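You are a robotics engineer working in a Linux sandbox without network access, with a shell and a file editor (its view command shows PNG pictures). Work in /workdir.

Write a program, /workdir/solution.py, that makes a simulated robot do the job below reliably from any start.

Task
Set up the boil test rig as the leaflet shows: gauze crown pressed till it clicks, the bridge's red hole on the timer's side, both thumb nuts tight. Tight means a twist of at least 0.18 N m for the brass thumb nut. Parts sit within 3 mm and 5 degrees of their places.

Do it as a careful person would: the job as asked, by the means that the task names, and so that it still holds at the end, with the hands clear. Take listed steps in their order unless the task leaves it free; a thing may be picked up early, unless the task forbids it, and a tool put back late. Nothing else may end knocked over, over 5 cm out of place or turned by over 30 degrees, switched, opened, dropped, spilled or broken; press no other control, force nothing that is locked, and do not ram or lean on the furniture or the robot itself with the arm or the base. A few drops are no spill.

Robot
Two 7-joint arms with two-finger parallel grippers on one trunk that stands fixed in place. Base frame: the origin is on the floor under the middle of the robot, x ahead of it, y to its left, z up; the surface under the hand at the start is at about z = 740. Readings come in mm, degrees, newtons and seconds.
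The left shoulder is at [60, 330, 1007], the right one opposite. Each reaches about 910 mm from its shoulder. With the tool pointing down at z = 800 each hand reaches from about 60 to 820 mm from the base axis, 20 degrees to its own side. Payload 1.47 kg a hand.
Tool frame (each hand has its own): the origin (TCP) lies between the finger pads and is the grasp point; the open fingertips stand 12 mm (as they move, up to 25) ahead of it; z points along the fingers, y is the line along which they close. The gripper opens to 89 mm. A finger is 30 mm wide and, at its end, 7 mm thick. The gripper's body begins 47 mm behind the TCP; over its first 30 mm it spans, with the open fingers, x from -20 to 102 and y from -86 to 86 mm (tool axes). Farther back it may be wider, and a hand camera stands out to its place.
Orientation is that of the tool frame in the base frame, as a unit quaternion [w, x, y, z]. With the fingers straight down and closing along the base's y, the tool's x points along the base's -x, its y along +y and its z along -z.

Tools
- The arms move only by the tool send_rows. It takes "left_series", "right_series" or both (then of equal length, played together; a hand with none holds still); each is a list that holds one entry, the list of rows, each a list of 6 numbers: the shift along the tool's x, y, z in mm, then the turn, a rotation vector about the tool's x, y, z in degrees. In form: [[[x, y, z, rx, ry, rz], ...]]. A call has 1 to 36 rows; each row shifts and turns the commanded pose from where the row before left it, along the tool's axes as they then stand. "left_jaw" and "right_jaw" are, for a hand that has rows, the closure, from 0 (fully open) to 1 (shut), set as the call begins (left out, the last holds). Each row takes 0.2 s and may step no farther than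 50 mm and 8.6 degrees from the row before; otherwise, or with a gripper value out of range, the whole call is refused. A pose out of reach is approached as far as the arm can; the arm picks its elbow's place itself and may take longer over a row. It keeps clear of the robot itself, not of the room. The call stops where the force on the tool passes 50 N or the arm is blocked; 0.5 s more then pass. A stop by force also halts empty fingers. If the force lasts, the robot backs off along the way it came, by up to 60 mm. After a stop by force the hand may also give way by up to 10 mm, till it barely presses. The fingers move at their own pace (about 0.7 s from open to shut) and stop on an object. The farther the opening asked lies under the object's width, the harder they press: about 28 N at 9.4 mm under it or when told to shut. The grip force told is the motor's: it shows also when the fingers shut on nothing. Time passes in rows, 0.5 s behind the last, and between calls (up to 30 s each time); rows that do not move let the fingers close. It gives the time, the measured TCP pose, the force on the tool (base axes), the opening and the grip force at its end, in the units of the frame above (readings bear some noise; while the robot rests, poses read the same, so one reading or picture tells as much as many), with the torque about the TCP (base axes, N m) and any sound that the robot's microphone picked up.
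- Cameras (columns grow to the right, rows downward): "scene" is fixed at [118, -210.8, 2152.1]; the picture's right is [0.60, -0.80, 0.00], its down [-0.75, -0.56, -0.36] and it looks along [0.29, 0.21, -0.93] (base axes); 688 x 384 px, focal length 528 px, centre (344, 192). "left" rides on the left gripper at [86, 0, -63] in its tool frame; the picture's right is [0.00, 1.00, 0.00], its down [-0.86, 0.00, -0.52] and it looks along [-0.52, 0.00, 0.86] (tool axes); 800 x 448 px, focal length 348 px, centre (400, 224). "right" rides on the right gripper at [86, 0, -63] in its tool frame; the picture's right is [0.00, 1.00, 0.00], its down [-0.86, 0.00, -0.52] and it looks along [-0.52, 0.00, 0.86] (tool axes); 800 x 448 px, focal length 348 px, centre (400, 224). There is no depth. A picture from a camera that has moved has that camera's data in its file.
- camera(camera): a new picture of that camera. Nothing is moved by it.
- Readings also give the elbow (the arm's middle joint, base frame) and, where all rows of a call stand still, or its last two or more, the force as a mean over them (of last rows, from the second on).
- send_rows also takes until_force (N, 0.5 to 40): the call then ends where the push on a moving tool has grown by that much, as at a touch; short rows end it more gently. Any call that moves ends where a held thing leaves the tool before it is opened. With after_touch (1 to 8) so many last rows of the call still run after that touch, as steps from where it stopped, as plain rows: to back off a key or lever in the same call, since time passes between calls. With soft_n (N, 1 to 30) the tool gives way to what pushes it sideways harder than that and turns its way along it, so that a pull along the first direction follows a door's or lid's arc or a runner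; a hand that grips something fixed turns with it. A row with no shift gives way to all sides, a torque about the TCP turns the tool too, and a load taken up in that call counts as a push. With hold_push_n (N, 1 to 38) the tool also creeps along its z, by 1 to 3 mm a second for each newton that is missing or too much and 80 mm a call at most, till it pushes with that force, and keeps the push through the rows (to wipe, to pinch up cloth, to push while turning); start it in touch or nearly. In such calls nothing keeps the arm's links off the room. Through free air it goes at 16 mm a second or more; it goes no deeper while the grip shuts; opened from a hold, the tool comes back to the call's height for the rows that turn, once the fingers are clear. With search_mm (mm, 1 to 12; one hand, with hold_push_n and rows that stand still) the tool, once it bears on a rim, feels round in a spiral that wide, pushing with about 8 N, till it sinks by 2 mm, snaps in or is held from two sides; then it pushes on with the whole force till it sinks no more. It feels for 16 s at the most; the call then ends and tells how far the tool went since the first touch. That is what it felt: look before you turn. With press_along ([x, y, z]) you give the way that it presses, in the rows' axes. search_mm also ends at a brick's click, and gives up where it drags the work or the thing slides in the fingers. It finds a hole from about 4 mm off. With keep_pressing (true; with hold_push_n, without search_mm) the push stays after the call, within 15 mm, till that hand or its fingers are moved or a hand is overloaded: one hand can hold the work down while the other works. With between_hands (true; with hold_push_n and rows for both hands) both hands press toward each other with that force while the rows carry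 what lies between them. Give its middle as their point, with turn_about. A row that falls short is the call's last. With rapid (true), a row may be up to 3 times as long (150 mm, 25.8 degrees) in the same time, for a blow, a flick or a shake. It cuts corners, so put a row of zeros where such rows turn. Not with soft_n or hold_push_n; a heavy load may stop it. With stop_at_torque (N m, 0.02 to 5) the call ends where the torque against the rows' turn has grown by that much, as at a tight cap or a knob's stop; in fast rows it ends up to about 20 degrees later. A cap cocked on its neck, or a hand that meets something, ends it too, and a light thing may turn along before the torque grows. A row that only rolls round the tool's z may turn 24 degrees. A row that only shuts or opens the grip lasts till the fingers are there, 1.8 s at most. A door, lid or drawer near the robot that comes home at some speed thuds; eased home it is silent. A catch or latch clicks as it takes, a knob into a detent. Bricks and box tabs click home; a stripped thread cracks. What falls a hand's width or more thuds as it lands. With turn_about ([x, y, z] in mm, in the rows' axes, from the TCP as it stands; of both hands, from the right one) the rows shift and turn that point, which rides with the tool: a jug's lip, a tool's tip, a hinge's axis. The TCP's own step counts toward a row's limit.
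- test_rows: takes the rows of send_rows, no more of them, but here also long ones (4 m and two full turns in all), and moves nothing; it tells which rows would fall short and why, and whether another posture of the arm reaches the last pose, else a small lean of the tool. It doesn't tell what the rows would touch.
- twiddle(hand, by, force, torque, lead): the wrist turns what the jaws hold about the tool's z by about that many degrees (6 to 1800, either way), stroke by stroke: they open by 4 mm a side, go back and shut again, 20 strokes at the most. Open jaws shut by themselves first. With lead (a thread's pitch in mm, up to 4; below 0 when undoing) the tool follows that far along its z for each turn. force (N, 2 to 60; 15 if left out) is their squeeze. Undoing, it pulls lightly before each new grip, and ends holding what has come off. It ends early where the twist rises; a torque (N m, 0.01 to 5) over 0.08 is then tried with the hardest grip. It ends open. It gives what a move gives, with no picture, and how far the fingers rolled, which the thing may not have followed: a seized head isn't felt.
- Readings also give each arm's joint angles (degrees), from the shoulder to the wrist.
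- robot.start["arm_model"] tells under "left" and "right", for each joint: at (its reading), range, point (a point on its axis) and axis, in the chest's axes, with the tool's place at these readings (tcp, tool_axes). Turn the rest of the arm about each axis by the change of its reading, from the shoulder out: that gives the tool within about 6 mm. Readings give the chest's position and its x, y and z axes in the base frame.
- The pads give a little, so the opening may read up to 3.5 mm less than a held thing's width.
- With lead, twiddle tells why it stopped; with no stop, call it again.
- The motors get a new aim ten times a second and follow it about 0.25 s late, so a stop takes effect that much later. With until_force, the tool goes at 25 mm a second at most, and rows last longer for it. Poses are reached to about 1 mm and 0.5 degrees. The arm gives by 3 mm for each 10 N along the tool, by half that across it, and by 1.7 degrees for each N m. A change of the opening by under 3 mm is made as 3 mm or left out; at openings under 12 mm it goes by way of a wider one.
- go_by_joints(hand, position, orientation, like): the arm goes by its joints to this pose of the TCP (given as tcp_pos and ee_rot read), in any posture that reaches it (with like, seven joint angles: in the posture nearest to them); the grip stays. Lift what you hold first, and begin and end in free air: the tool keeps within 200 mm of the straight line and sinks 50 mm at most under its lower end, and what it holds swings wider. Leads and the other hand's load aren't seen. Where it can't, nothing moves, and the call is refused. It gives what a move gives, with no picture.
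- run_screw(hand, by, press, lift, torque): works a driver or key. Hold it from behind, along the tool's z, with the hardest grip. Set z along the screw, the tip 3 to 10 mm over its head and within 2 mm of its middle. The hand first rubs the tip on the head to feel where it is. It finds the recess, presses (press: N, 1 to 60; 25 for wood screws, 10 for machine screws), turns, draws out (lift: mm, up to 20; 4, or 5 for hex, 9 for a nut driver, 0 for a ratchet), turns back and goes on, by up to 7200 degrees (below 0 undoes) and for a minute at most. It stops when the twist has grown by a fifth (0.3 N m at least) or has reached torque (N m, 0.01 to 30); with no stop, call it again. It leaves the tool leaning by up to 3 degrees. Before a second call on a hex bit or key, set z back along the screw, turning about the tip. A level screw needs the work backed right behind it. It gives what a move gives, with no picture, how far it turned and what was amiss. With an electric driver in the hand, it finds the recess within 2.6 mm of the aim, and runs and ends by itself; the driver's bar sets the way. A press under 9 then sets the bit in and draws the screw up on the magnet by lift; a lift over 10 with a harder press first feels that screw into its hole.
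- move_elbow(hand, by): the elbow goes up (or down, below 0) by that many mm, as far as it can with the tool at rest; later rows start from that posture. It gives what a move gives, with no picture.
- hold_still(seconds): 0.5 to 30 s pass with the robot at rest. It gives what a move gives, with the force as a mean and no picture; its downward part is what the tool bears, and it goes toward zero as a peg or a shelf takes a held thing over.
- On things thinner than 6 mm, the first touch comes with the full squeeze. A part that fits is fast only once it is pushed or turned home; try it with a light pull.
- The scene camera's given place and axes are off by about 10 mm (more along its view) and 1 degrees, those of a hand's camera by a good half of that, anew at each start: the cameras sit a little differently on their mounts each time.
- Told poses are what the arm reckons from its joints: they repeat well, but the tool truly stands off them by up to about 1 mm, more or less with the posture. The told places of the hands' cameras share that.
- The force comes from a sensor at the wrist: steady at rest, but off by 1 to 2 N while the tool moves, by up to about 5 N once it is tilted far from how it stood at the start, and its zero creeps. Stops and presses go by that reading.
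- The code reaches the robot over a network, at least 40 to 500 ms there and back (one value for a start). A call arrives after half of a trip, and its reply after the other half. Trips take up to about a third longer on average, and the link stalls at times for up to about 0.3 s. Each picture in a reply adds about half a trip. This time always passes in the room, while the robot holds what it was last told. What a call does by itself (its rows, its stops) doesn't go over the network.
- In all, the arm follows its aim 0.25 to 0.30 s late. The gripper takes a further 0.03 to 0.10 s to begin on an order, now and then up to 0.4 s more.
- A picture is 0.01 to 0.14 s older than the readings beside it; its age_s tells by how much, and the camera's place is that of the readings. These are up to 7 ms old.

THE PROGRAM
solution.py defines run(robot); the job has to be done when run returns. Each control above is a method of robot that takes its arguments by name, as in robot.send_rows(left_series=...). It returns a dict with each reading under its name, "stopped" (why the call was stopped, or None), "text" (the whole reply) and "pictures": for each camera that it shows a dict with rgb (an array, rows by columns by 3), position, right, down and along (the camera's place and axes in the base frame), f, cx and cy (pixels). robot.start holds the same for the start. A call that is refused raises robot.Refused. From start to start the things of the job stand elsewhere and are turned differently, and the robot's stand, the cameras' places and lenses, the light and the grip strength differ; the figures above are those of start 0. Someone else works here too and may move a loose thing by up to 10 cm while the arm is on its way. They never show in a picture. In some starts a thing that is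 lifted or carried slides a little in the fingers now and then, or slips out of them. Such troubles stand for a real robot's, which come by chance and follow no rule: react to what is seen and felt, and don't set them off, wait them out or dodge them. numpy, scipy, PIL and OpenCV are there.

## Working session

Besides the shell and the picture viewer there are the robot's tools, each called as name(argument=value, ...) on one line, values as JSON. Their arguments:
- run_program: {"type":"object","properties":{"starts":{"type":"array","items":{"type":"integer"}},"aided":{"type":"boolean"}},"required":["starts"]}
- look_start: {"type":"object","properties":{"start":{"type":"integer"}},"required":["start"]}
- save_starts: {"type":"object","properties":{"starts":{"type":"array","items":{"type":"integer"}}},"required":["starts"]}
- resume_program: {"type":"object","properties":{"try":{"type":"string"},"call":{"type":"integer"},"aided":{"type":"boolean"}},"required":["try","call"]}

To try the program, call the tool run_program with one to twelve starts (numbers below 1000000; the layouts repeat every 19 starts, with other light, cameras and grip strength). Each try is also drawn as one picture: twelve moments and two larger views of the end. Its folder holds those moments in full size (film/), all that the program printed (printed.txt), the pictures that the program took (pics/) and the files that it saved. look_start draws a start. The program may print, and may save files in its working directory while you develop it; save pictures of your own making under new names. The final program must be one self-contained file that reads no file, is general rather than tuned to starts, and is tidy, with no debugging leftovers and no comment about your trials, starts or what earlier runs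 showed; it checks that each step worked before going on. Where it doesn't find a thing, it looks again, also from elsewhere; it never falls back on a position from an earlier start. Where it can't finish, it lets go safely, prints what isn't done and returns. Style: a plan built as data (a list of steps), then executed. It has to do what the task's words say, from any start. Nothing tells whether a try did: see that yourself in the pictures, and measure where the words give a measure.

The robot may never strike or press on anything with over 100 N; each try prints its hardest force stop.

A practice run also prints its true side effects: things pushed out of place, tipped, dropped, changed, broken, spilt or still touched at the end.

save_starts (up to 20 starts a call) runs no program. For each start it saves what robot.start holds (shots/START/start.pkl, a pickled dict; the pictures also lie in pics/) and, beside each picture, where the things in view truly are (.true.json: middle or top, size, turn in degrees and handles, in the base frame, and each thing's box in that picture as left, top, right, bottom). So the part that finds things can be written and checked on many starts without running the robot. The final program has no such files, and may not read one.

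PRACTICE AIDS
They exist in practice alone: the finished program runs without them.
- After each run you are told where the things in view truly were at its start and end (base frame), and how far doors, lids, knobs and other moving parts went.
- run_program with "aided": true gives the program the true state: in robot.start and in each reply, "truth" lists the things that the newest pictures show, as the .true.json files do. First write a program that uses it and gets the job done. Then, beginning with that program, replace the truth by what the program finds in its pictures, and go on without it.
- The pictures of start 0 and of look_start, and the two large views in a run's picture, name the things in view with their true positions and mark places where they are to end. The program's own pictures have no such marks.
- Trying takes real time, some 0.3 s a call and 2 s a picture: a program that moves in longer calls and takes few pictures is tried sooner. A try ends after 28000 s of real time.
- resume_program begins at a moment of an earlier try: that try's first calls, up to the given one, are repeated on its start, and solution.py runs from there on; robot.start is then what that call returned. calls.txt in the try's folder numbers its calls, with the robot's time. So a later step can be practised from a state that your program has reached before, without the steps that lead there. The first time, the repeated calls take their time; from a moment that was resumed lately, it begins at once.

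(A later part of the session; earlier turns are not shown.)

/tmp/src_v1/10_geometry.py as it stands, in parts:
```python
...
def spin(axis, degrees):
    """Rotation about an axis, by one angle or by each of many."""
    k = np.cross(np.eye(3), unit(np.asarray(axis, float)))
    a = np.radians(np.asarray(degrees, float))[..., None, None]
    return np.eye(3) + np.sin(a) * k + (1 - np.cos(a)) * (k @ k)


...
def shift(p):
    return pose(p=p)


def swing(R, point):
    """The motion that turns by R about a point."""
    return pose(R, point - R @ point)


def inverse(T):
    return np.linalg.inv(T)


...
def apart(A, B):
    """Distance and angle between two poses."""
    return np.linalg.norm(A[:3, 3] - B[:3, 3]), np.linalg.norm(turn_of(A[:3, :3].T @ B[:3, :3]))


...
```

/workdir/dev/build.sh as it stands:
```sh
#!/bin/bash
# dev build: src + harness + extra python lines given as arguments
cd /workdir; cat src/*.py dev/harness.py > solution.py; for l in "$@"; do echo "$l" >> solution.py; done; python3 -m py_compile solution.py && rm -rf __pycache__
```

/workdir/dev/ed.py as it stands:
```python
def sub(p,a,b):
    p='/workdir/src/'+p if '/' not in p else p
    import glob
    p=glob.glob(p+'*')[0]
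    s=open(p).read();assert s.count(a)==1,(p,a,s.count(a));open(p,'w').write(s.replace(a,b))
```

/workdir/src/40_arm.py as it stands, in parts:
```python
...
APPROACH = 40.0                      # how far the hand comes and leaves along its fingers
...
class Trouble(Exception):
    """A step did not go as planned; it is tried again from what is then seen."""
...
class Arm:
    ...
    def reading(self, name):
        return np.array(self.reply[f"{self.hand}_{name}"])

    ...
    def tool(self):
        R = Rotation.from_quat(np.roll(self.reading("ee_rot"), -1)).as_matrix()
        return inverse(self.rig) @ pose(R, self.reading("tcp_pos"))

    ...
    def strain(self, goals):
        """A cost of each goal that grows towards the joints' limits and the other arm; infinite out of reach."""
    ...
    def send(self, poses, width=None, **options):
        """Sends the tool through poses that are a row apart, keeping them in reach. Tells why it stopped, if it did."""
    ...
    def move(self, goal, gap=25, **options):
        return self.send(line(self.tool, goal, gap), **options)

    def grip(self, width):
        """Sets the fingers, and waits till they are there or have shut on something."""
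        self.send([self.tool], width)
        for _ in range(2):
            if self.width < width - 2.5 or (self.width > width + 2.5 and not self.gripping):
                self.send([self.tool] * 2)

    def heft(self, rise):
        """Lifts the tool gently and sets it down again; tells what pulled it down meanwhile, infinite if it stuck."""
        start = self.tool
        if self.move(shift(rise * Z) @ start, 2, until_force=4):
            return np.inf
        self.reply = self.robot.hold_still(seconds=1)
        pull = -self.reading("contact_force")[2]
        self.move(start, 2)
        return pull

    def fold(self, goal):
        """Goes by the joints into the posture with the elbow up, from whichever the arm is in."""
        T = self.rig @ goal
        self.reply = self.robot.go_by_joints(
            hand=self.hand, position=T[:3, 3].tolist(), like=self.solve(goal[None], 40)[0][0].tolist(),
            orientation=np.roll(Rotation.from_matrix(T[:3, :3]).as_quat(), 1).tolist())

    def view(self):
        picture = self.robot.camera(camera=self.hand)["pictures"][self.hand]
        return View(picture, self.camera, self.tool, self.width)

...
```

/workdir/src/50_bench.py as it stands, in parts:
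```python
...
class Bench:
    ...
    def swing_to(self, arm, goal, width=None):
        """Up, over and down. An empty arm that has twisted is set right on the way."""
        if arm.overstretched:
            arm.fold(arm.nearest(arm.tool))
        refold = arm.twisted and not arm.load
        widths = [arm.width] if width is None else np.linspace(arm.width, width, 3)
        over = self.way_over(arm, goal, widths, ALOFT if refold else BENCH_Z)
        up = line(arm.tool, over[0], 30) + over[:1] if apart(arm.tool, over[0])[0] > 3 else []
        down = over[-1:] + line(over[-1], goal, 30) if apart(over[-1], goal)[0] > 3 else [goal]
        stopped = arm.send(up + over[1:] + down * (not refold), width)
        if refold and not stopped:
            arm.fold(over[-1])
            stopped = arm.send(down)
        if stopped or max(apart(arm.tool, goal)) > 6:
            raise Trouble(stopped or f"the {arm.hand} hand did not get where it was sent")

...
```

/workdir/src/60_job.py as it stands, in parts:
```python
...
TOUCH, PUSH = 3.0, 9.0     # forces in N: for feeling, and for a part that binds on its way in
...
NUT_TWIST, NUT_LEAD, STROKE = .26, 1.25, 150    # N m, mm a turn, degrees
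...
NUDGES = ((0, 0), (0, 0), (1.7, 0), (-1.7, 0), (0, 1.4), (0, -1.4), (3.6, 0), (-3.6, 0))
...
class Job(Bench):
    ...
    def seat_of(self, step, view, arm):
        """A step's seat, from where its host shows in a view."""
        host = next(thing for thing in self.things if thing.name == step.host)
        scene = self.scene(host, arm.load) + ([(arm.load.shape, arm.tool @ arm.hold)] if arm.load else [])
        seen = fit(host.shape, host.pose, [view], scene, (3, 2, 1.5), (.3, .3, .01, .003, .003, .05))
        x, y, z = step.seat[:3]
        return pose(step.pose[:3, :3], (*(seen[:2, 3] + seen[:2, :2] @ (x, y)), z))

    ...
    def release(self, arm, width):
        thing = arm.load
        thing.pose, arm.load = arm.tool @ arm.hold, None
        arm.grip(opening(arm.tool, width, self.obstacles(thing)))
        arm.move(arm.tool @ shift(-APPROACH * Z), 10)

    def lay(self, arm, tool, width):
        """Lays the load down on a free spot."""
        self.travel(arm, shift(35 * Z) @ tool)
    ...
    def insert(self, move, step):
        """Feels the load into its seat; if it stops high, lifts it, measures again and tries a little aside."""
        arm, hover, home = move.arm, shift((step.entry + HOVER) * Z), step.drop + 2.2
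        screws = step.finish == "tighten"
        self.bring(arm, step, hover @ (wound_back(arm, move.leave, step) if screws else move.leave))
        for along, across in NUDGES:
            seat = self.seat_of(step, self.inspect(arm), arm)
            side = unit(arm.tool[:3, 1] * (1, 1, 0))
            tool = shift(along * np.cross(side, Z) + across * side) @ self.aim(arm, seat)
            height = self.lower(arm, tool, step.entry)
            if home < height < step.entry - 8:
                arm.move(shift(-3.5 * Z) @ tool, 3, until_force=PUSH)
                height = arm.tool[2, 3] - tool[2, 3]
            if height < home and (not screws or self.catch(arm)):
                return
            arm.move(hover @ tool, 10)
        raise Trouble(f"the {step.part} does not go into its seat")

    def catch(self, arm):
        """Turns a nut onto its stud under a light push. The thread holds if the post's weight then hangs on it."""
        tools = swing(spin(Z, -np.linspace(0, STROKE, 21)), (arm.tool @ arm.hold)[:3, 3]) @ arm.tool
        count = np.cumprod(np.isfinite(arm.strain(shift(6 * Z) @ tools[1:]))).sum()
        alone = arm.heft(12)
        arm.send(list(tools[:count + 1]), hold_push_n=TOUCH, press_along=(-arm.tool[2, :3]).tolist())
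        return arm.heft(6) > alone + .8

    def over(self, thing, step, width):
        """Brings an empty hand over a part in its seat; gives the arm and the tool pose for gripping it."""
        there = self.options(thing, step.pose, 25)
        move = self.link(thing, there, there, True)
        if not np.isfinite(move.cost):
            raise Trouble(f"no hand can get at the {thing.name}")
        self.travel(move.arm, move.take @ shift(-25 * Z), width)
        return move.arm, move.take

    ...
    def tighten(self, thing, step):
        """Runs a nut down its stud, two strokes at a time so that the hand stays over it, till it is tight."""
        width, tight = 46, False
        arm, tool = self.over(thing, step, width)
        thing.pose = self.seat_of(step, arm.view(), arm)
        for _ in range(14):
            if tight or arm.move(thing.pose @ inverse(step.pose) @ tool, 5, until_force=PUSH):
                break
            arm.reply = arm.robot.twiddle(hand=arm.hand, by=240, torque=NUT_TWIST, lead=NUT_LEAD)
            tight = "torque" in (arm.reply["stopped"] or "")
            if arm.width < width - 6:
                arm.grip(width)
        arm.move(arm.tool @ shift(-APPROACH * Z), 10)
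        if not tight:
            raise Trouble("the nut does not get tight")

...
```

```bash
cd /workdir; sed -n 14,200p runs/022_start10/log.txt | cut -c1-200
```

```text
 398 > do 'left thumb nut' [0s/0s]
 405 < examine ([-205.4 103.9 -10. 0. -0. 28.9] 0.44) 0.48/265 0.43 0.43 0.42 0.44 0.43 0.43
 405 < locate True <nut [-205.4 103.9 -1.7] t0>err[1. 1.3 0.7] t0/0
 405 > take Move(left nut c3.3 w30 p-8 lean8/8 seat) [1054s/22s]
 407 support 0.44/81 [-205.8 103.7 -10. ]
 408 . l until_force=5 p [-203.2 105.8 20.3] F [0.3 0.3 -0.6] w 42.3 0.0
 409 . l left_jaw=0.78 p [-202.9 105.6 20.7] F [0.3 -0.4 0.2] w 29.1 25.1
 410 < inspect [3. 0.7 31.5 22.3 -169.1 1.8] err[0.8 1.6 -1.2] t2/1 0.34/71 0.39 0.40 0.40 0.33 0.23 0.21
 411 . l until_force=12 p [-204. 105.8 50. ] F [0.4 0.2 -1.2] w 29.1 24.7
 412 < inspect [2.5 0.6 32.6 22.2 -168.1 2. ] err[1.5 2.5 -2. ] t3/1 0.40/71 0.46 0.47 0.46 0.46 0.36 0.25
 412 > insert Move(left nut c3.3 w30 p-8 lean8/8 seat) 'left thumb nut' [1072s/36s]
 414 < inspect [1.1 -0.1 31.6 22.9 -172.9 -0.1] err[-0.3 -0.4 -0.6] t2/1 0.50/71 0.53 0.60 0.53 0.60 0.25
 414 < seat_of [0.2 94.9 150. 0. 0. 0. ] 
 415 . l until_force=3.0 p [-0.8 95.2 188.2] F [0.3 -0.1 0.3] w 29.1 24.7 stopped in row 10 TOUCH
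 415 < lower 6.59 
 416 . l until_force=4 p [-1.4 95.9 199.1] F [0.3 -0.1 -2.3] w 29.1 25.3
 417 . l hold_still seconds=1 p [-1.5 95.7 199. ] F [0.5 -0.4 -2.1] w 29.1 25.4
 419 . l hold_push_n=3.0 p [-0.3 95.7 187.7] F [0.3 0.6 0.6] w 29.1 24.5
 420 . l until_force=4 p [-0.4 95.8 192.3] F [0.3 0.3 -2.9] w 29.1 25.0
 421 . l hold_still seconds=1 p [-0.4 95.9 192.4] F [0.3 0.3 -2.8] w 29.1 24.9
 422 < catch False 
 424 < inspect [0.4 -0.4 32.2 23.1 -174.5 -0.4] err[0.7 0.1 -0.9] t2/2 0.25/70 0.45 0.48 0.45 0.45 0.41 0.31
 424 < seat_of [0.6 95.3 150. 0. 0. 0. ] 
 424 PRINT left thumb nut tight: the nut has slid too far in the fingers
 424 > lay left [-159.5 109.8 22.2 67.5 -162.6 1.2] 28.80 [1098s/82s]
 425 . l p [-107.6 98.5 177.8] F [6.6 -1.1 -0.6] w 20.7 3.4 stopped in row 17 (left hand): the held thing left the tool; the commanded pose is now the measured one
 425 SWING FAILED goal [-159.5 109.8 57.2 67.5 -162.6 1.2] at [-107.6 98.5 177.8 117.1 -134.4 1.6] J [12.1 30.8 19.5 81.3 -8.4 69.2 -65.6] want [27.6 29.1 0. 102.4 4.6 50.5 -109.9] time: 1104.7 | left
 425 PRINT left thumb nut tight: stopped in row 17 (left hand): the held thing left the tool; the commanded pose is now the measured one
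 425 > lay left [-98.9 242.6 22.4 117.1 -134.4 1.6] 20.70 [1105s/93s]
 426 . l p [-95.4 162.9 121.5] F [0.6 -0.1 0.1] w 19.6 0.1 stopped in row 3 (left hand): the held thing left the tool; the commanded pose is now the measured one
 426 SWING FAILED goal [-98.9 242.6 57.4 117.1 -134.4 1.6] at [-95.4 162.9 121.5 117. -134.4 1.2] J [6.1 30.5 18. 91. -8. 60. -71.7] want [13.4 29.3 0. 102.5 2.7 48.4 -86. ] time: 1106.7 | left_tcp_po
 426 PRINT left thumb nut tight: stopped in row 3 (left hand): the held thing left the tool; the commanded pose is now the measured one
 426 > review [1107s/96s]
 437 . r go_by_joints p [-17.2 -260.8 244. ] F [0. -0.4 0.2] w 88.8 0.0
 438 . r p [-17.4 -260.4 242.5] F [0.1 -0.5 0.2] w 88.8 0.0
 454 . l left_jaw=0.0 p [-117.3 141. 109.5] F [1.8 6.1 7.8] w 88.5 0.0 stops so far: 1, the hardest at 55 N stopped in row 3 (left hand): the force on the tool passed its limit at 55 N (the readings a
 454 SWING FAILED goal [-124.1 139.7 68.4 -52.4 143.9 13.1] at [-117.3 141. 109.5 -53.3 142.3 4.3] J [16.5 21.4 14.9 111.5 -46.7 41.3 -74.7] want [31.8 26.9 0. 108.4 -40.7 43.2 -78. ] time: 1177.1 | l
 454 < locate <nut [-95.7 163.5 -1.5] t2>err[143.7 177.1 6.9] t2/54
 454 PRINT left thumb nut tight: stopped in row 3 (left hand): the force on the tool passed its limit at 55 N (the readings are from after the stop); the commanded pose is now the measured one
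 455 . l left_jaw=0.0 p [-116.9 140.6 107.3] F [1. 6. 8.6] w 88.5 0.1 stops so far: 2, the hardest at 57 N stopped in row 3 (left hand): the force on the tool passed its limit at 57 N (the readings ar
 455 SWING FAILED goal [-124.1 139.7 68.4 -52.4 143.9 13.1] at [-116.9 140.6 107.3 -53. 141.9 3.6] J [16.4 21.4 14.8 111.9 -47.7 40.4 -73.8] want [31.8 26.9 0. 108.4 -40.7 43.2 -78. ] time: 1178.8 | l
 455 < locate <nut [-95.7 163.5 -1.5] t2>err[143.7 177.1 6.9] t2/54
 455 PRINT left thumb nut tight: stopped in row 3 (left hand): the force on the tool passed its limit at 57 N (the readings are from after the stop); the commanded pose is now the measured one
 456 . l left_jaw=0.0 p [-116.8 140.9 106.3] F [1.4 6.5 8. ] w 88.5 0.0 stops so far: 3, the hardest at 57 N stopped in row 3 (left hand): the force on the tool passed its limit at 56 N (the readings 
 456 SWING FAILED goal [-124.1 139.7 68.4 -52.4 143.9 13.1] at [-116.8 140.9 106.3 -53.5 141.8 3.3] J [16.2 21.4 14.9 112. -47.5 40.2 -73.6] want [31.8 26.9 0. 108.4 -40.7 43.2 -78. ] time: 1180.5 | l
 456 < locate <nut [-95.7 163.5 -1.5] t2>err[143.7 177.1 6.9] t2/54
 456 PRINT left thumb nut tight: stopped in row 3 (left hand): the force on the tool passed its limit at 56 N (the readings are from after the stop); the commanded pose is now the measured one
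 456 > review [1180s/162s]
 457 . l p [-407.8 583.6 304.1] F [0.2 -0.3 -0.3] w 88.5 0.0 stops so far: 3, the hardest at 57 N
 457 SWING FAILED goal [-411.2 592.6 288. 102.8 -147.8 -0. ] at [-407.8 583.6 304.1 -101.7 147.9 3.6] J [-15.3 -34.1 -16.5 130. -11.6 82.9 -138.3] want [-41.2 -31.5 0. 132.2 0. 79.3 -151.2] time: 1185
 457 PRINT left thumb nut tight: the left hand did not get where it was sent
 458 . l left_jaw=0.0 p [-93.9 169.8 79. ] F [-2.6 3.1 1.8] w 88.5 0.1 stops so far: 3, the hardest at 57 N
 460 . l left_jaw=0.0 p [-77.3 196.8 68.6] F [1.2 0.5 -0.6] w 88.5 0.0 stops so far: 3, the hardest at 57 N
 462 . l left_jaw=0.0 p [-104.5 177. 75.4] F [0.8 0.1 0.1] w 88.5 0.1 stops so far: 3, the hardest at 57 N
 463 < examine ([-67.8 135.5 3.9 93.9 52. -39.9] 0.11) 0.10/248 0.11 0.11 0.02 0.17 0.18 0.11
 464 . l left_jaw=0.0 p [-151.9 261.2 177.8] F [0.5 0. 0.1] w 88.5 0.2 stops so far: 3, the hardest at 57 N
 466 . l left_jaw=0.0 p [-203.1 99.9 234.5] F [-0.3 -0.5 0.7] w 88.5 0.0 stops so far: 3, the hardest at 57 N
 467 . l left_jaw=0.0 p [-215.7 61.5 240. ] F [-0.7 -1.1 1.6] w 88.5 0.1 stops so far: 3, the hardest at 57 N
 468 . l go_by_joints p [-215.4 62.7 240. ] F [-0.8 -1. 0.8] w 88.5 0.0 stops so far: 3, the hardest at 57 N
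 469 . l p [-216.7 61.9 140.4] F [-0.7 -1.3 1.3] w 88.5 0.1 stops so far: 3, the hardest at 57 N
 471 . l left_jaw=0.0 p [-68.3 116. 203.1] F [0.4 0.2 -0.2] w 88.5 0.2 stops so far: 3, the hardest at 57 N
 473 . l p [-412.3 591.8 288.6] F [0.6 -0.1 -0.4] w 88.5 0.1 stops so far: 3, the hardest at 57 N
 474 . r right_jaw=0.0 p [-10.4 30.6 200.3] F [-0.1 -0.4 0.1] w 88.8 0.0 stops so far: 3, the hardest at 57 N
 476 . r right_jaw=0.0 p [-77.8 -25.3 176. ] F [0.1 -0.3 -0.4] w 88.8 0.1 stops so far: 3, the hardest at 57 N
 478 . r right_jaw=0.0 p [-103.6 97.7 146. ] F [-0.3 -1. 0.4] w 88.8 0.1 heard: thud stops so far: 3, the hardest at 57 N
 479 . r right_jaw=0.0 p [-107.7 118.4 144.7] F [-0.3 -0.6 0.4] w 88.8 0.0 stops so far: 3, the hardest at 57 N
 480 < examine ([-7.8 52.4 6. -58.1 6.3 151.1] 0.19) 0.35/44 0.36 0.36 0.21 0.27 0.28 0.36
 481 . r right_jaw=0.0 p [-177. -325.7 244.2] F [0.2 0.2 -0.8] w 88.8 0.1 stops so far: 3, the hardest at 57 N
 483 . r right_jaw=0.0 p [-25.8 -274. 238.9] F [0.3 0. -0.2] w 88.8 0.1 stops so far: 3, the hardest at 57 N
 485 . r right_jaw=0.0 p [-4.9 -249.7 243.5] F [0.2 -0.1 -0.7] w 88.8 0.1 stops so far: 3, the hardest at 57 N
 487 . r right_jaw=0.0 p [-171.1 -199.7 244.2] F [-0.2 -0.6 -0.2] w 88.8 0.1 stops so far: 3, the hardest at 57 N
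 489 . r right_jaw=0.0 p [-17.6 -260.6 242.9] F [-0.2 -0.4 0. ] w 88.8 0.0 stops so far: 3, the hardest at 57 N
 491 . r p [-414.4 -492.7 285.5] F [0. -0.4 -0.3] w 88.8 0.1 stops so far: 3, the hardest at 57 N
 492 . l left_jaw=0.0 p [-176.8 326. 243.8] F [0.8 0. -1.6] w 88.5 0.1 stops so far: 3, the hardest at 57 N
 494 . l left_jaw=0.0 p [-24.8 274.2 240.3] F [0.8 0. -1.2] w 88.5 0.0 stops so far: 3, the hardest at 57 N
 496 . l left_jaw=0.0 p [-5.3 249.9 243.4] F [0.6 0.4 -0.2] w 88.5 0.1 stops so far: 3, the hardest at 57 N
 498 . l left_jaw=0.0 p [-171.8 198.7 244.8] F [0.1 -0.6 0.7] w 88.5 0.1 stops so far: 3, the hardest at 57 N
 500 . l left_jaw=0.0 p [-17. 261. 243.1] F [-0.2 -0.4 0.1] w 88.5 0.0 stops so far: 3, the hardest at 57 N
 501 . l go_by_joints p [-17.3 261. 243. ] F [-0.4 -0.7 -0.4] w 88.5 0.1 stops so far: 3, the hardest at 57 N
 502 . l p [-17.4 259.9 243.4] F [-0.3 -0.7 -0.4] w 88.5 0.0 stops so far: 3, the hardest at 57 N
 504 . l left_jaw=0.0 p [-189.9 98.1 171. ] F [0.2 -0.2 -0.3] w 88.5 0.1 stops so far: 3, the hardest at 57 N
 506 . l left_jaw=0.0 p [-282.6 24.9 150.7] F [0. -0.1 0.4] w 88.5 0.1 stops so far: 3, the hardest at 57 N
 508 . l left_jaw=0.0 p [-184.3 -28.3 239.5] F [-0.1 -0.4 -0.2] w 88.5 0.1 stops so far: 3, the hardest at 57 N
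 509 . l go_by_joints p [-184.8 -29.5 240.8] F [-0.1 -0.5 -0.2] w 88.5 0.1 stops so far: 3, the hardest at 57 N
 510 . l p [-180.9 -32.7 150. ] F [-0.3 -0.7 -0.5] w 88.5 0.1 stops so far: 3, the hardest at 57 N
 511 < examine ([-197.6 57.8 -14.4 -1.1 2.8 18.9] 0.55) 0.63/256 0.63 0.63 0.59 0.64 0.64 0.63
 511 < locate True <nut [-197.3 58. -6.1] t3>err[0.2 1.5 -3.7] t3/180
 511 > take Move(left nut c4.2 w30 p-8 lean5/8 seat) [1331s/284s]
 512 . l left_jaw=0.52 p [-200.4 45.3 69.8] F [-0.7 -7.8 13.8] w 42.8 0.0 stops so far: 3, the hardest at 57 N
 512 SWING FAILED goal [-201.4 55. 58. -170.5 -51.9 -7.3] at [-200.4 45.3 69.8 -171.5 -51.1 -9.5] J [55.9 26.6 -19.6 107.5 4.6 44.5 68.6] want [37.2 26.1 0. 107.9 -6.7 44.7 76.2] time: 1338.7 | left_t
 512 PRINT left thumb nut tight: the left hand did not get where it was sent
 512 PRINT Gave up: it failed too often. Not done: left thumb nut tight; right thumb nut tight; blue thermometer in the blue hole; red thermometer in the red hole; timer in its frame
 513 . l p [-415.7 597.6 283.2] F [0.5 0. -0.6] w 42.8 0.1 stops so far: 3, the hardest at 57 N
 513 SWING FAILED goal [-411.2 592.6 288. 102.8 -147.8 -0. ] at [-415.7 597.6 283.2 103.1 -146.1 -1.4] J [17.3 -45. -41. 130.3 -28.1 88.6 -122. ] want [-41.2 -31.5 0. 132.2 0. 79.3 -151.2] time: 1344.
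 513 PRINT The hands could not be cleared: the left hand did not get where it was sent
```

```bash
cd /workdir; cat > /tmp/e.py <<'EOF'
exec(open('/workdir/dev/ed.py').read())
s=open('/workdir/src/60_job.py').read()
a=s.index('    def catch(self');b=s.index('    def over(self')
s=s[:a]+'''    def catch(self, arm, weight):
        """Turns a nut onto its stud under a light push. The thread holds if the post then hangs on the nut."""
        tools = swing(spin(Z, -np.linspace(0, STROKE, 21)), (arm.tool @ arm.hold)[:3, 3]) @ arm.tool
        count = np.cumprod(np.isfinite(arm.strain(shift(6 * Z) @ tools[1:]))).sum()
        arm.send(list(tools[:count + 1]), hold_push_n=TOUCH, press_along=(-arm.tool[2, :3]).tolist())
        down = arm.tool
        if arm.move(shift(6 * Z) @ down, 2, until_force=4):
            return True
        holds = arm.weigh() > weight + .45
        arm.move(down, 2)
        return holds

'''+s[b:]
open('/workdir/src/60_job.py','w').write(s)
s=open('/workdir/src/40_arm.py').read()
a=s.index('    def heft(self');b=s.index('    def fold(self')
s=s[:a]+'''    def weigh(self):
        """The force that pulls the tool down at rest."""
        self.reply = self.robot.hold_still(seconds=1.5)
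        return -self.reading("contact_force")[2]

'''+s[b:]
open('/workdir/src/40_arm.py','w').write(s)
sub('60','''        for along, across in NUDGES:
''','''        weight = arm.weigh() if screws else 0
        for along, across in NUDGES:
''')
sub('60','self.catch(arm))','self.catch(arm, weight))')
sub('50','''        if stopped or max(apart(arm.tool, goal)) > 6:''','''        if not stopped and max(apart(arm.tool, goal)) > 6:
            stopped = arm.move(goal, 10, until_force=8)
        if stopped or max(apart(arm.tool, goal)) > 6:''')
EOF
python3 /tmp/e.py; dev/build.sh 'RESUME="018_start10/ck12.pkl"'
```

```text
(no output)
```

resume_program(try="018_start10", call=398, aided=true)

```text
start 10: the program ran to its end; ended at 1942 s after 239 calls; force stops 0; side effects: none; picture: runs/023_start10/film.png
truly, at the start (base frame, mm): cream heat pad middle [525.0, 150.0, 758.0], turned 92.0 degrees; blue burner cup middle [533.0, 223.0, 760.0], turned -90.0 degrees; black felt wick middle [472.0, 297.0, 758.0], turned -123.0 degrees; tall mesh pot stand middle [629.0, 321.0, 784.0], turned -8.0 degrees; tapered test pot middle [498.0, -193.0, 781.0], turned 150.0 degrees; vented test pot lid middle [543.0, -403.0, 764.0], turned -78.0 degrees; half windscreen middle [752.0, 206.0, 794.0], turned 50.0 degrees; half windscreen middle [823.0, -207.0, 790.0], turned 177.0 degrees; square post middle [630.0, -305.0, 831.0], turned -90.0 degrees; square post middle [630.0, -375.0, 831.0], turned -90.0 degrees; thermometer bridge middle [585.0, -50.0, 757.0], turned -90.0 degrees; blue dial thermometer middle [686.0, -331.0, 769.0], turned -149.0 degrees; red dial thermometer middle [772.0, -390.0, 810.0], turned -90.0 degrees; yellow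 timer middle [662.0, -245.0, 761.0], turned 141.0 degrees; gauze crown middle [635.0, 197.0, 760.0], turned -73.0 degrees; brass thumb nut middle [509.0, 53.0, 759.0], turned -4.0 degrees
truly, at the end (base frame, mm): tall mesh pot stand middle [716.0, -49.0, 794.0], turned 90.0 degrees; tapered test pot middle [723.0, -50.0, 847.0], turned -87.0 degrees; vented test pot lid middle [715.0, -50.0, 882.0], turned -152.0 degrees; half windscreen middle [683.0, -50.0, 804.0], turned 90.0 degrees; half windscreen middle [748.0, -50.0, 804.0], turned -91.0 degrees; square post middle [715.0, 46.0, 841.0], turned 179.0 degrees; square post middle [715.0, -144.0, 843.0], turned 178.0 degrees; thermometer bridge middle [715.0, -47.0, 908.0], turned -89.0 degrees; blue dial thermometer middle [715.0, -48.0, 884.0], turned 69.0 degrees; red dial thermometer middle [716.0, -94.0, 873.0], turned -99.0 degrees; yellow timer middle [662.0, -140.0, 771.0], turned -90.0 degrees; brass thumb nut middle [715.0, 47.0, 919.0], turned 156.0 degrees; brass thumb nut middle [715.0, -143.0, 921.0], turned -55.0 degrees
calls 637 sim 1942 real 1019 cpu 56
```

```bash
cd /workdir; sed -n 22,200p runs/023_start10/log.txt | grep -v 'until_force=9.0 p\|examine' | cut -c1-170
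```

```text
 411 . l until_force=12 p [-203.6 105.5 50.2] F [0.4 0.4 -1. ] w 29.1 24.3
 412 < inspect [3.2 0.8 31. 22.2 -168.6 1.9] err[1. 1.5 -1.2] t2/1 0.32/71 0.42 0.45 0.46 0.42 0.21 0.24
 412 > insert Move(left nut c3.3 w30 p-8 lean8/8 seat) 'left thumb nut' [1072s/37s]
 414 . l hold_still seconds=1.5 p [-1.9 94.9 217.1] F [0.3 -0.2 -0.4] w 29.1 24.4
 415 < inspect [1.7 0.3 30.5 22.8 -173.1 0.9] err[1. 0.1 -0.6] t2/1 0.46/71 0.52 0.58 0.52 0.58 0.20 0.16
 415 < seat_of [0.5 95. 150. 0. 0. 0. ] 
 416 . l until_force=3.0 p [-1. 94.7 187.6] F [0.6 0.1 0.6] w 29.1 24.8 stopped in row 10 TOUCH
 416 < lower 7.13 
 417 . l hold_push_n=3.0 p [-0.9 96.3 187.2] F [0.6 0.4 2. ] w 28.8 24.8
 418 . l until_force=4 p [-1.6 96.3 190.9] F [0.7 -0.1 -2.2] w 28.8 24.6
 419 . l hold_still seconds=1.5 p [-1.5 96.3 190.9] F [0.4 0.2 -2.4] w 28.8 24.9
 420 < catch True 
 421 . l left_jaw=0.52 p [-1. 96.2 188.3] F [0.3 0.1 0. ] w 42.3 0.0
 422 > tighten <nut [-0.2 94.9 165.2] t0> 'left thumb nut' [1097s/70s]
 424 < seat_of [-0.1 94.9 150. 0. 0. 0. ] 
 426 . l twiddle by=240 torque=0.26 lead=1.25 p [-4.5 95.9 179. ] F [0.3 0.1 0.4] w 44.8 0.0 fingers rolled: 240.0 strokes: 3 STOPPED= None T [0.01, 0.07, 0.01]
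 428 . l twiddle by=240 torque=0.26 lead=1.25 p [-4.3 97.7 179.9] F [0.4 0. 0.1] w 44.5 0.0 fingers rolled: 240.0 strokes: 3 STOPPED= None T [0.01, 0.09, 0.01]
 430 . l twiddle by=240 torque=0.26 lead=1.25 p [-3.5 96.2 180.8] F [0.5 0.4 0.4] w 43.7 0.0 fingers rolled: 240.0 strokes: 3 STOPPED= None T [-0.03, 0.11, 0.0]
 432 . l twiddle by=240 torque=0.26 lead=1.25 p [-4. 96.9 179.9] F [0.5 0.2 0.1] w 43.7 0.0 fingers rolled: 240.0 strokes: 3 STOPPED= None T [-0.02, 0.09, 0.01]
 434 . l twiddle by=240 torque=0.26 lead=1.25 p [-3.7 97.4 179.9] F [0.6 0.1 0.1] w 43.7 0.0 fingers rolled: 240.0 strokes: 3 STOPPED= None T [0.01, 0.11, 0.01]
 436 . l twiddle by=240 torque=0.26 lead=1.25 p [-3.8 97.5 179.2] F [0.4 -0.1 0. ] w 44.5 0.0 fingers rolled: 240.0 strokes: 3 STOPPED= None T [0.03, 0.09, 0.01]
 438 . l twiddle by=240 torque=0.26 lead=1.25 p [-2.5 96.6 178.4] F [0.6 0. 0.3] w 44.5 0.1 fingers rolled: 240.0 strokes: 3 STOPPED= None T [0.02, 0.13, 0.01]
 440 . l twiddle by=240 torque=0.26 lead=1.25 p [-3.4 97.8 182.7] F [0.7 -0.3 0. ] w 44.5 0.0 fingers rolled: 240.0 strokes: 3 STOPPED= None T [0.06, 0.14, 0.02]
 442 . l twiddle by=240 torque=0.26 lead=1.25 p [-3.3 97.6 177.7] F [0.5 0.1 -0.1] w 44.5 0.1 fingers rolled: 179.0 strokes: 4 stopped: the twist at the wrist rose to the
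 447 < check <nut [0.1 95.1 158. ] t0> off 0.4 0.1 err[0.5 0.7 0.4] t0/0 0.30/160 0.32 0.32 0.54 0.53 0.54
 447 PRINT Done: left thumb nut tight
 447 CHECKPOINT 13
 447 > do 'right thumb nu' [1303s/367s]
 454 < locate True <nut [-239.6 -12.2 -9.9] t51>err[0.5 1.2 -1.2] t51/52
 454 > take Move(left nut c9.2 w30 p22 lean29/22 STAGE) [1322s/385s]
 457 support 0.46/87 [-233.2 -12.3 -15.1]
 458 . l until_force=5 p [-251.7 -12.6 11.1] F [-0.2 -0.7 1.6] w 42.3 0.1
 459 . l left_jaw=0.78 p [-251.5 -12.4 11.1] F [-0.2 -0.7 1.5] w 29.7 27.0
 460 < inspect [8.5 -2.3 30.8 -172.5 22.7 33.4] err[0.5 1.5 -1.1] t51/52 0.28/79 0.29 0.33 0.20 0.19 0.26 0.25
 461 . l until_force=12 p [-251.4 -12.1 40.7] F [-0.3 -0.6 0.8] w 29.7 27.1
 462 < inspect [8.7 -2.4 29.5 -171.6 22.5 36.4] err[0.3 1.8 0.5] t53/52 0.22/79 0.39 0.39 0.32 0.47 0.25 0.32
 462 > lay left [-156. -3.1 21.2 144.4 83.4 -28.1] 29.60 [1347s/404s]
 464 . l until_force=3.0 p [-155.7 -3.3 20. ] F [1.1 0.1 -1. ] w 29.7 26.4 stopped in row 14 TOUCH
 464 < lower 4.84 
 465 . l left_jaw=0.52 p [-155.8 -3.3 19.9] F [1. 0.4 -1.1] w 42.8 0.2
 468 . l go_by_joints p [-411.4 592.3 287.9] F [0.5 -0.4 -0.8] w 42.8 0.1
 469 . l p [-411.2 593.2 287.6] F [0.3 -0.2 -0.7] w 42.8 0.0
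 471 . r go_by_joints p [-156.6 -16.4 240. ] F [0. -0.1 -0.6] w 88.8 0.1
 483 . r right_jaw=0.0 p [-265. 28.3 177.5] F [-0.2 -0.6 -0.3] w 88.8 0.1
 489 . l go_by_joints p [-146. 151.5 239.5] F [0.8 0. -0.8] w 88.8 0.0
 493 < locate True <nut [-129.7 61.3 -1.7] t0>err[0.7 0.8 0.7] t0/0
 493 > take Move(right nut c1.1 w30 p-2 lean2/2 seat) [1433s/475s]
 496 . r go_by_joints p [-129. 60.1 239.5] F [-0.1 -0.4 -0.3] w 42.8 0.0
 498 support 0.35/82 [-129.9 61.3 -10. ]
 499 . r until_force=5 p [-129.3 60.6 19.8] F [-0.1 -0.4 -0.2] w 42.8 0.0
 500 . r right_jaw=0.78 p [-129.4 60.5 20.2] F [0.1 -0.4 -0.4] w 29.7 24.8
 501 < inspect [0.8 -1.1 30.2 -89.2 -154.4 -1.6] err[0.1 1. -0.3] t0/0 0.36/77 0.34 0.44 0.34 0.34 0.25
 502 . r until_force=12 p [-129.7 60.1 50.3] F [0. -0.4 -1. ] w 29.1 23.7
 503 < inspect [1.5 -0.5 31.1 -88.5 -152.1 -1.2] err[0.1 -0.4 -0.2] t2/0 0.43/71 0.46 0.55 0.46 0.43 0.27 0.34
 503 > insert Move(right nut c1.1 w30 p-2 lean2/2 seat) 'right thumb nu' [1458s/495s]
 505 . r hold_still seconds=1.5 p [-1.3 -95.7 217.4] F [0.1 -0.4 -0.9] w 29.1 23.2
 506 < inspect [1.5 -0.5 31.1 -88.5 -152.1 -1.2] err[-0.1 0.3 -1.1] t2/0 0.52/72 0.53 0.53 0.49 0.47 0.39
 506 < seat_of [-0.3 -94.7 150. 0. 0. 0. ] 
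 507 . r until_force=3.0 p [1. -96.4 187.5] F [0.1 -0.2 -0.3] w 29.1 23.4 stopped in row 9 TOUCH
 507 < lower 6.35 
 508 . r hold_push_n=3.0 p [-1. -93.8 187. ] F [0. -0.8 2.2] w 29.1 23.6
 509 . r until_force=4 p [-1. -93. 188.9] F [-0.1 -0.3 -1.9] w 29.1 23.8 stopped in row 4 TOUCH
 509 < catch True 
 510 . r right_jaw=0.52 p [-1. -93.1 188.9] F [0. -0.4 -0.2] w 42.3 0.1
 511 > tighten <nut [0.2 -93.8 166.1] t0> 'right thumb nu' [1478s/527s]
 513 < seat_of [0.3 -94.6 150. 0. 0. 0. ] 
 515 . r twiddle by=240 torque=0.26 lead=1.25 p [-2.7 -94.4 180.6] F [0.3 -0.5 -0.5] w 44.0 0.0 fingers rolled: 240.0 strokes: 3 STOPPED= None T [0.05, 0.02, 0.0]
 517 . r twiddle by=240 torque=0.26 lead=1.25 p [-2.3 -94.5 179.3] F [-0.1 -0.5 -0.4] w 44.0 0.1 fingers rolled: 240.0 strokes: 3 STOPPED= None T [0.06, -0.04, -0.01]
 519 . r twiddle by=240 torque=0.26 lead=1.25 p [-1.7 -94.9 179.5] F [0.1 -0.5 -0.3] w 44.0 0.0 fingers rolled: 240.0 strokes: 3 STOPPED= None T [0.08, -0.01, -0.01]
 521 . r twiddle by=240 torque=0.26 lead=1.25 p [-2.1 -95.3 179.5] F [0.2 -0.3 -0.4] w 44.0 0.1 fingers rolled: 240.0 strokes: 3 STOPPED= None T [0.04, -0.01, -0.01]
 523 . r twiddle by=240 torque=0.26 lead=1.25 p [-2.1 -94.4 179.8] F [0. -0.4 -0.4] w 44.5 0.0 fingers rolled: 240.0 strokes: 3 STOPPED= None T [0.05, -0.01, -0.01]
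 525 . r twiddle by=240 torque=0.26 lead=1.25 p [-2.1 -93.6 179.1] F [-0.1 -0.3 -0.5] w 44.5 0.1 fingers rolled: 240.0 strokes: 3 STOPPED= None T [0.04, -0.03, -0.01]
 527 . r twiddle by=240 torque=0.26 lead=1.25 p [-2.9 -95.3 179. ] F [0. -0.4 -0.4] w 44.5 0.1 fingers rolled: 240.0 strokes: 3 STOPPED= None T [0.07, -0.02, -0.02]
 529 . r twiddle by=240 torque=0.26 lead=1.25 p [-2.3 -94.9 180.2] F [0.2 -0.6 -0.5] w 44.5 0.1 fingers rolled: 240.0 strokes: 3 STOPPED= None T [0.09, 0.02, -0.02]
 531 . r twiddle by=240 torque=0.26 lead=1.25 p [-2. -94.6 181. ] F [0.1 -0.5 -0.2] w 44.5 0.0 fingers rolled: 81.0 strokes: 3 stopped: the twist at the wrist rose to the
 536 < check <nut [-0. -94.7 157.5] t0> off 0.9 0.5 err[0.5 -0.1 -0.1] t0/0 0.27/167 0.28 0.28 0.53 0.53 0.53
 536 PRINT Done: right thumb nut tight
 536 CHECKPOINT 14
 536 > do 'blue thermomet' [1675s/789s]
 542 < locate True <blue [-44. -249.3 5.9] t91>err[0.6 -0.2 -0.3] t91/90
 542 > take Move(right blue c10.3 w11 p90 lean10/0 STAGE) [1691s/807s]
 544 support 0.39/113 [-1.5 -320.1 7.3]
 545 . r until_force=5 p [-42.6 -240.7 38.2] F [0.3 -0.4 0. ] w 20.7 0.1
 546 . r right_jaw=0.99 p [-42.6 -240.6 38.4] F [0.2 -0.3 0.1] w 12.0 27.6
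 547 < inspect [-32.1 0.3 87.4 -68.9 68.9 -69.2] err[0.9 1.4 0.8] t91/90 0.45/90 0.46 0.57 0.31 0.28 0.44 0.20
 548 . r until_force=12 p [-42.3 -240.9 67.8] F [0.2 -0.4 -0.6] w 12.0 27.8
 549 < inspect [-32.4 0.1 87.3 -69.2 68.8 -69.6] err[0.6 0.8 0.9] t91/90 0.48/87 0.55 0.54 0.45 0.51 0.45 0.27
 549 > lay right [-4.3 -225.7 39.3 -166.3 -68.9 0. ] 11.00 [1708s/820s]
 551 . r until_force=3.0 p [-4.3 -225.6 39.4] F [0.2 -0.5 0.2] w 12.0 28.3 stopped in row 14 TOUCH
 551 < lower 6.07 
 552 . r right_jaw=0.73 p [-4.4 -225.6 39.3] F [0. -0.4 -0.1] w 24.1 0.0
 560 < locate True <blue [1.8 -227.9 5.8] t89>err[0.5 -0.3 -1.4] t89/90
 560 > take Move(right blue c6.4 w34 p60 lean30/60 seat) [1736s/841s]
 563 support 0.39/112 [60.4 -286.1 4.9]
 564 . r until_force=5 p [-8.8 -216.2 21.5] F [-0.1 -0.7 0.7] w 47.3 0.0
 565 . r right_jaw=0.73 p [-9. -216.3 21.3] F [-0.4 -0.9 0.6] w 33.6 23.3
 566 < inspect [-14.8 0.1 98.4 -0.2 117.8 -0.1] err[0.8 -0.8 1.3] t92/90 0.35/111 0.41 0.41 0.37 0.36 0.36 0.36
 567 . r until_force=12 p [-9.1 -215.9 51.5] F [-0.2 -0.9 0.1] w 33.6 23.4
 568 < inspect [-14. 0.3 98.7 -0. 118.3 -0.1] err[1. -0.3 1.8] t91/90 0.39/113 0.48 0.48 0.33 0.32 0.33 0.38
 568 > insert Move(right blue c6.4 w34 p60 lean30/60 seat) 'blue thermomet' [1754s/856s]
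 570 < inspect [-14. 0.3 98.7 -0. 118.3 -0.1] err[-1.7 0.4 -0.2] t2/1 0.55/112 0.56 0.60 0.39 0.30 0.42 0.39
 570 < seat_of [0.5 0.3 74. 0. 0. 0. ] 
 571 . r until_force=3.0 p [-11.8 7.7 247.7] F [-0.6 -1.1 2. ] w 33.6 23.3 stopped in row 11 TOUCH
 571 < lower 74.99 
 573 < inspect [-14. 0.3 98.7 -0. 118.3 -0.1] err[-1.9 0.3 -1. ] t0/1 0.55/112 0.55 0.61 0.37 0.28 0.39 0.34
 573 < seat_of [0. 0.3 74. 0. 0. 0. ] 
 574 . r until_force=3.0 p [-12. 7.6 247.5] F [-0.6 -1.3 1.9] w 33.6 23.3 stopped in row 9 TOUCH
 574 < lower 74.79 
 576 < inspect [-14. 0.3 98.7 -0. 118.3 -0.1] err[-2. 0.9 -0.8] t0/1 0.55/112 0.56 0.57 0.36 0.37 0.27 0.39
 576 < seat_of [0.2 0.3 74. 0. 0. 0. ] 
 577 . r until_force=3.0 p [-9.6 7.2 247.6] F [-0.7 -1.2 1.8] w 33.6 23.5 stopped in row 9 TOUCH
 577 < lower 74.89 
 579 < inspect [-14. 0.3 98.7 -0. 118.3 -0.1] err[-1.4 1.1 -0.6] t0/1 0.55/112 0.56 0.59 0.35 0.29 0.33 0.36
 579 < seat_of [0.6 0.3 74. 0. 0. 0. ] 
 580 . r until_force=3.0 p [-12.9 8.7 174.9] F [-0.8 -1.5 1.7] w 33.6 23.1 stopped in row 33 TOUCH
 580 < lower 2.19 
 581 . r right_jaw=0.47 p [-13. 8.7 174.8] F [-0.8 -1.2 1.2] w 47.3 0.0
 587 < check <blue [0.3 0.9 156.1] t0> off 0.9 0.3 err[-0.1 -0.7 -0.1] t0/0 0.33/228 0.34 0.34 0.26 0.67 0.34
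 587 PRINT Done: blue thermometer in the blue hole
 587 CHECKPOINT 15
 587 > do 'red thermomete' [1801s/904s]
 594 < locate True <red [55.7 -341.3 92.4] t0>err[-0.7 -0.7 0.3] t0/1
 594 > take Move(right red c1.4 w34 p-14 lean14/14 seat) [1820s/917s]
 596 support 0.71/117 [56.1 -340.9 -10. ]
 597 . r until_force=5 p [50.6 -341.5 119.4] F [-0.1 -0.7 -0.4] w 47.3 0.0
 598 . r right_jaw=0.73 p [51.6 -341.7 120. ] F [0.1 -0.9 0.2] w 33.9 23.4
 599 < inspect [-4.3 -0.2 130.1 178. 0.5 21.8] err[-0.7 0. 0.2] t1/1 0.72/116 0.72 0.73 0.39 0.72 0.73 0.34
 600 . r until_force=12 p [50.4 -341.7 180.3] F [-0.2 -0.7 -0.6] w 33.9 23.6
 601 < inspect [-4. -0.2 130.1 178.1 0.6 20.7] err[-0.2 0.2 0.5] t1/2 0.68/123 0.74 0.74 0.74 0.42 0.46 0.74
 601 > insert Move(right red c1.4 w34 p-14 lean14/14 seat) 'red thermomete' [1832s/930s]
 603 < inspect [-3.8 -0.2 130.1 178.2 0.5 20.5] err[-0.3 -0.3 0.1] t1/2 0.57/121 0.72 0.72 0.41 0.49 0.43 0.52
 603 < seat_of [0.4 -46.2 52. 0. 0. 0. ] 
 604 . r until_force=3.0 p [-4.6 -46.8 194.2] F [0.3 1.8 0.4] w 33.6 22.6
 605 . r until_force=3.0 p [-2.3 -46.6 182. ] F [-0.4 0.5 0.4] w 33.6 22.5 stopped in row 5 TOUCH
 605 < lower -0.08 
 606 . r right_jaw=0.47 p [-2.4 -48.4 182.2] F [0.2 -2.8 0.2] w 47.3 0.1
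 612 < check <red [0.7 -46.7 154.4] t0> off 1.1 0.3 err[0.2 0.1 0.3] t0/0 0.29/235 0.30 0.30 0.70 0.69 0.70
 612 PRINT Done: red thermometer in the red hole
 612 CHECKPOINT 16
 612 > do 'timer in its f' [1867s/963s]
 618 < locate True <timer [-53. -195.5 -1.6] t0>err[0.6 0. -0.4] t0/0
 618 > take Move(right timer c8.6 w30 p-45 lean45/45 seat) [1882s/975s]
 620 support 0.52/146 [-52. -195. -10.7]
 621 . r until_force=5 p [-58.9 -189.9 24.2] F [-0.6 -1. 0.6] w 42.8 0.0
 622 . r right_jaw=0.78 p [-58.8 -190. 24.2] F [-0.5 -1.1 0.7] w 30.0 25.3
 623 < inspect [-0.2 -8.1 33. -100.6 -102. -44.4] err[0.4 -0. 1.5] t2/0 0.44/129 0.51 0.57 0.51 0.49 0.33 0.27
 624 . r until_force=12 p [-58.8 -189.5 54.3] F [-0.6 -1.1 0.3] w 30.0 25.0
 625 < inspect [-0.2 -8.1 33. -100.6 -102. -44.4] err[1.4 0.5 1.6] t2/0 0.59/124 0.58 0.59 0.54 0.55 0.37 0.37
 625 > insert Move(right timer c8.6 w30 p-45 lean45/45 seat) 'timer in its f' [1899s/987s]
 628 < inspect [-0.3 -8.7 35.2 -100.9 -102.9 -43.8] err[0.5 0.5 2.3] t3/3 0.24/124 0.60 0.61 0.37 0.44 0.60 0.47
 628 < seat_of [-52.8 -89.8 0. 0. 0. 0. ] 
 629 . r until_force=3.0 p [-53.9 -98.2 38.1] F [0.1 0.2 -0.3] w 30.0 25.3 stopped in row 9 TOUCH
 629 < lower 2.93 
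 630 . r right_jaw=0.52 p [-53.9 -98.2 38. ] F [0.2 0.1 -0.9] w 42.8 0.1
```

```bash
cd /workdir; cat > /tmp/e.py <<'EOF'
exec(open('/workdir/dev/ed.py').read())
sub('60','''        if arm.move(shift(6 * Z) @ down, 2, until_force=4):
            return True
        holds = arm.weigh() > weight + .45
        arm.move(down, 2)
        return holds
''','''        holds = arm.move(shift(6 * Z) @ down, 2, until_force=4) or arm.weigh() > weight + .45
        arm.move(shift(-3 * Z) @ down, 2, until_force=PUSH)
        return bool(holds)
''')
sub('60','''        thing.pose = self.seat_of(step, arm.view(), arm)
        for _ in range(14):
            if tight or arm.move(thing.pose @ inverse(step.pose) @ tool, 5, until_force=PUSH):''','''        thing.pose = self.seat_of(step, arm.view(), arm)
        tool = thing.pose @ inverse(step.pose) @ tool
        for _ in range(14):
            if tight or arm.move(tool, 5, until_force=PUSH):''')
sub('60','''        arm.move(arm.tool @ shift(-APPROACH * Z), 10)
        if not tight:
            raise Trouble("the nut does not get tight")
''','''        arm.move(tool @ shift(-25 * Z), 10)
        if not tight:
            raise Trouble("the nut does not get tight")
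        arm.grip(14)
        arm.move(tool @ shift(-5 * Z), 2, until_force=PUSH)
        arm.move(tool @ shift(-APPROACH * Z), 10)
''')
sub('60','''"""Runs a nut down its stud, two strokes at a time so that the hand stays over it, till it is tight."""''','''"""Runs a nut down, a few strokes at a time so that the hand stays over it; then presses its post home again."""''')
EOF
python3 /tmp/e.py; dev/build.sh; cat dev/chk.py | head -40; OMP_NUM_THREADS=1 timeout 500 python3 dev/chk.py 018_start2 018_start5 2>&1 | cut -c1-400 | head -30
```

```text
exec(open('/workdir/dev/core.py').read())
import re
for run in sys.argv[1:]:
    P=runpics(run);ns=[r['n'] for r in P.recs];k=-1
    for l in open(glob.glob(f'/workdir/runs/{run}*')[0]+'/log.txt'):
        if 'CHECKPOINT' in l: k=int(l.split()[-1])
        if '< check' in l:
            n=int(l.split()[0]);step=PLAN[k];vs=[P[m] for m in [m for m in ns if m<=n][-2:]];th=vs[-1].rec['things']
            i=min((i for i,t in enumerate(th) if t[0]==step.part and t[2]),key=lambda i:apart(th[i][1],step.pose)[0]+(apart(th[i][1],step.pose)[1]*(step.part=='screen')))
            thing=Thing(*th[i]);scene=[(SHAPES[t[0]],t[1]) for j,t in enumerate(th) if j!=i]
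            t0=time.process_time();search=Search(thing.name,vs,scene);seat=nearest_alike(thing.name,step.pose,thing.pose)
            seated=fit(thing.shape,seat,vs,scene,(4,3,2,1.5),(.6,.6));other,b=search.near(thing.pose,False);b=support(thing.shape,other,vs,scene)[0]
            def off(T):
                s=nearest_alike(thing.name,step.pose,T);return '%s %.1f'%((middles_of(thing.shape,T)-middles_of(thing.shape,s)).round(1),apart(s,T)[1])
            print(run[-2:],n,step.part,'seated %.2f'%support(thing.shape,seated,vs,scene)[0],off(seated),'| free %.2f'%b,off(other),'%.1fs'%(time.process_time()-t0),flush=True)
t2 94 pad seated 0.62 [-0.4 -0.6  0.2] 0.2 | free 0.61 [-0.4 -0.5  0. ] 0.0 1.4s
t2 119 cup seated 0.52 [-0.5 -0.5  0.2] 0.5 | free 0.51 [-0.4 -0.5  1.1] 0.7 1.9s
t2 146 wick seated 0.57 [-0.2 -0.1 -1.1] 0.4 | free 0.57 [-0.1 -0.4  0.8] 1.6 1.3s
t2 179 crown seated 0.57 [ 0.1 -1.1 -0.4] 0.7 | free 0.60 [-0.7 -1.9  0.5] 2.2 1.4s
t2 201 stand seated 0.66 [-0.1 -0.1 -0.4] 0.1 | free 0.65 [-0.1 -0.1 -0.4] 0.0 5.0s
t2 224 pot seated 0.54 [-0.  -0.8 -0.5] 0.9 | free 0.56 [-0.1 -0.3 -0.9] 0.5 2.9s
t2 247 lid seated 0.63 [ 0.3 -0.  -1.3] 0.4 | free 0.61 [ 0.5 -0.1 -1.3] 0.6 1.5s
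t2 273 screen seated 0.54 [-0.2 -0.3 -0.2] 0.8 | free 0.61 [ 1.5 -0.9  0. ] 1.1 1.7s
t2 299 screen seated 0.64 [ 0.1 -0.4 -0.3] 0.3 | free 0.62 [-0.1 -0.4 -0. ] 0.1 1.5s
t2 324 post seated 0.74 [ 0.3  0.2 -0.4] 0.8 | free 0.75 [0.4 0.2 0. ] 2.2 1.9s
t2 346 post seated 0.76 [ 0.1 -0.2 -0.6] 0.1 | free 0.73 [ 0.1 -0.2 -0. ] 0.1 2.1s
t2 371 bridge seated 0.70 [0.3 0.1 0.1] 0.5 | free 0.70 [0.3 0.  0.2] 0.6 2.1s
t2 404 nut seated 0.58 [ 0.4 -0.  -0.1] 0.1 | free 0.34 [-0.2 -0.9  1.2] 44.9 1.2s
t2 431 nut seated 0.40 [0.2 1.  0.7] 0.2 | free 0.46 [1.1 0.7 3.5] 8.8 0.9s
t2 472 blue seated 0.80 [1.5 0.1 0.1] 0.3 | free 0.80 [1.7 0.1 0.1] 0.2 1.2s
t2 498 red seated 0.76 [ 0.9 -0.   0.3] 0.5 | free 0.76 [ 1.2 -0.2  0.3] 0.2 1.2s
t5 101 pad seated 0.49 [ 0.4 -0.   0.2] 0.4 | free 0.51 [ 0.7 -0.  -0. ] 0.0 1.2s
t5 126 cup seated 0.45 [ 0.3 -0.2 -0.5] 0.6 | free 0.59 [ 1.2  0.6 -0.1] 1.0 1.6s
t5 148 wick seated 0.73 [ 0.3  0.1 -0.5] 0.3 | free 0.41 [0.6 0.7 0.1] 13.3 1.0s
t5 177 crown seated 0.49 [-0.1 -1.   0.2] 0.5 | free 0.37 [ 0.4 -0.4  0.4] 1.2 1.5s
t5 201 stand seated 0.65 [-0.1  0.2  0.2] 0.3 | free 0.57 [-0.1  0.3 -0.4] 0.3 3.8s
t5 225 pot seated 0.48 [-0.2  0.6 -1.2] 0.3 | free 0.51 [-0.2  0.7 -1.2] 5.1 2.5s
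t5 249 lid seated 0.55 [ 0.6  0.7 -1.2] 0.2 | free 0.56 [ 0.6  0.7 -1.4] 0.6 1.2s
t5 273 screen seated 0.54 [ 0.  -0.3  0.1] 0.3 | free 0.49 [0.2 0.1 0. ] 0.1 1.5s
t5 298 screen seated 0.56 [ 0.4 -0.  -0.4] 0.3 | free 0.52 [ 0.5 -0.2 -0. ] 0.2 1.5s
t5 322 post seated 0.48 [ 0.4 -1.  -0.1] 0.3 | free 0.46 [ 0.4 -1.1 -0. ] 1.1 1.4s
t5 362 post seated 0.55 [-0.   0.2 -0.5] 0.2 | free 0.30 [-3.3  0.1  0. ] 2.6 1.9s
t5 384 bridge seated 0.61 [ 1.3 -0.  -0.1] 1.4 | free 0.62 [1.4 0.  0. ] 2.2 1.9s
t5 417 nut seated 0.58 [ 0.2  0.4 -0.9] 0.3 | free 0.35 [0.6 1.2 2.5] 30.1 1.0s
t5 446 nut seated 0.47 [ 0.1  0.  -0.3] 0.5 | free 0.25 [2.5 0.1 6.1] 13.4 1.0s
```

```bash
cd /workdir; (OMP_NUM_THREADS=1 nice python3 dev/chk.py 018_start2 2>&1 | grep timer > /tmp/chk2.txt; OMP_NUM_THREADS=1 nice python3 dev/plan.py 'range(19)' > /tmp/plans.txt 2>&1) > /dev/null 2>&1 &
echo started
```

```text
started
```

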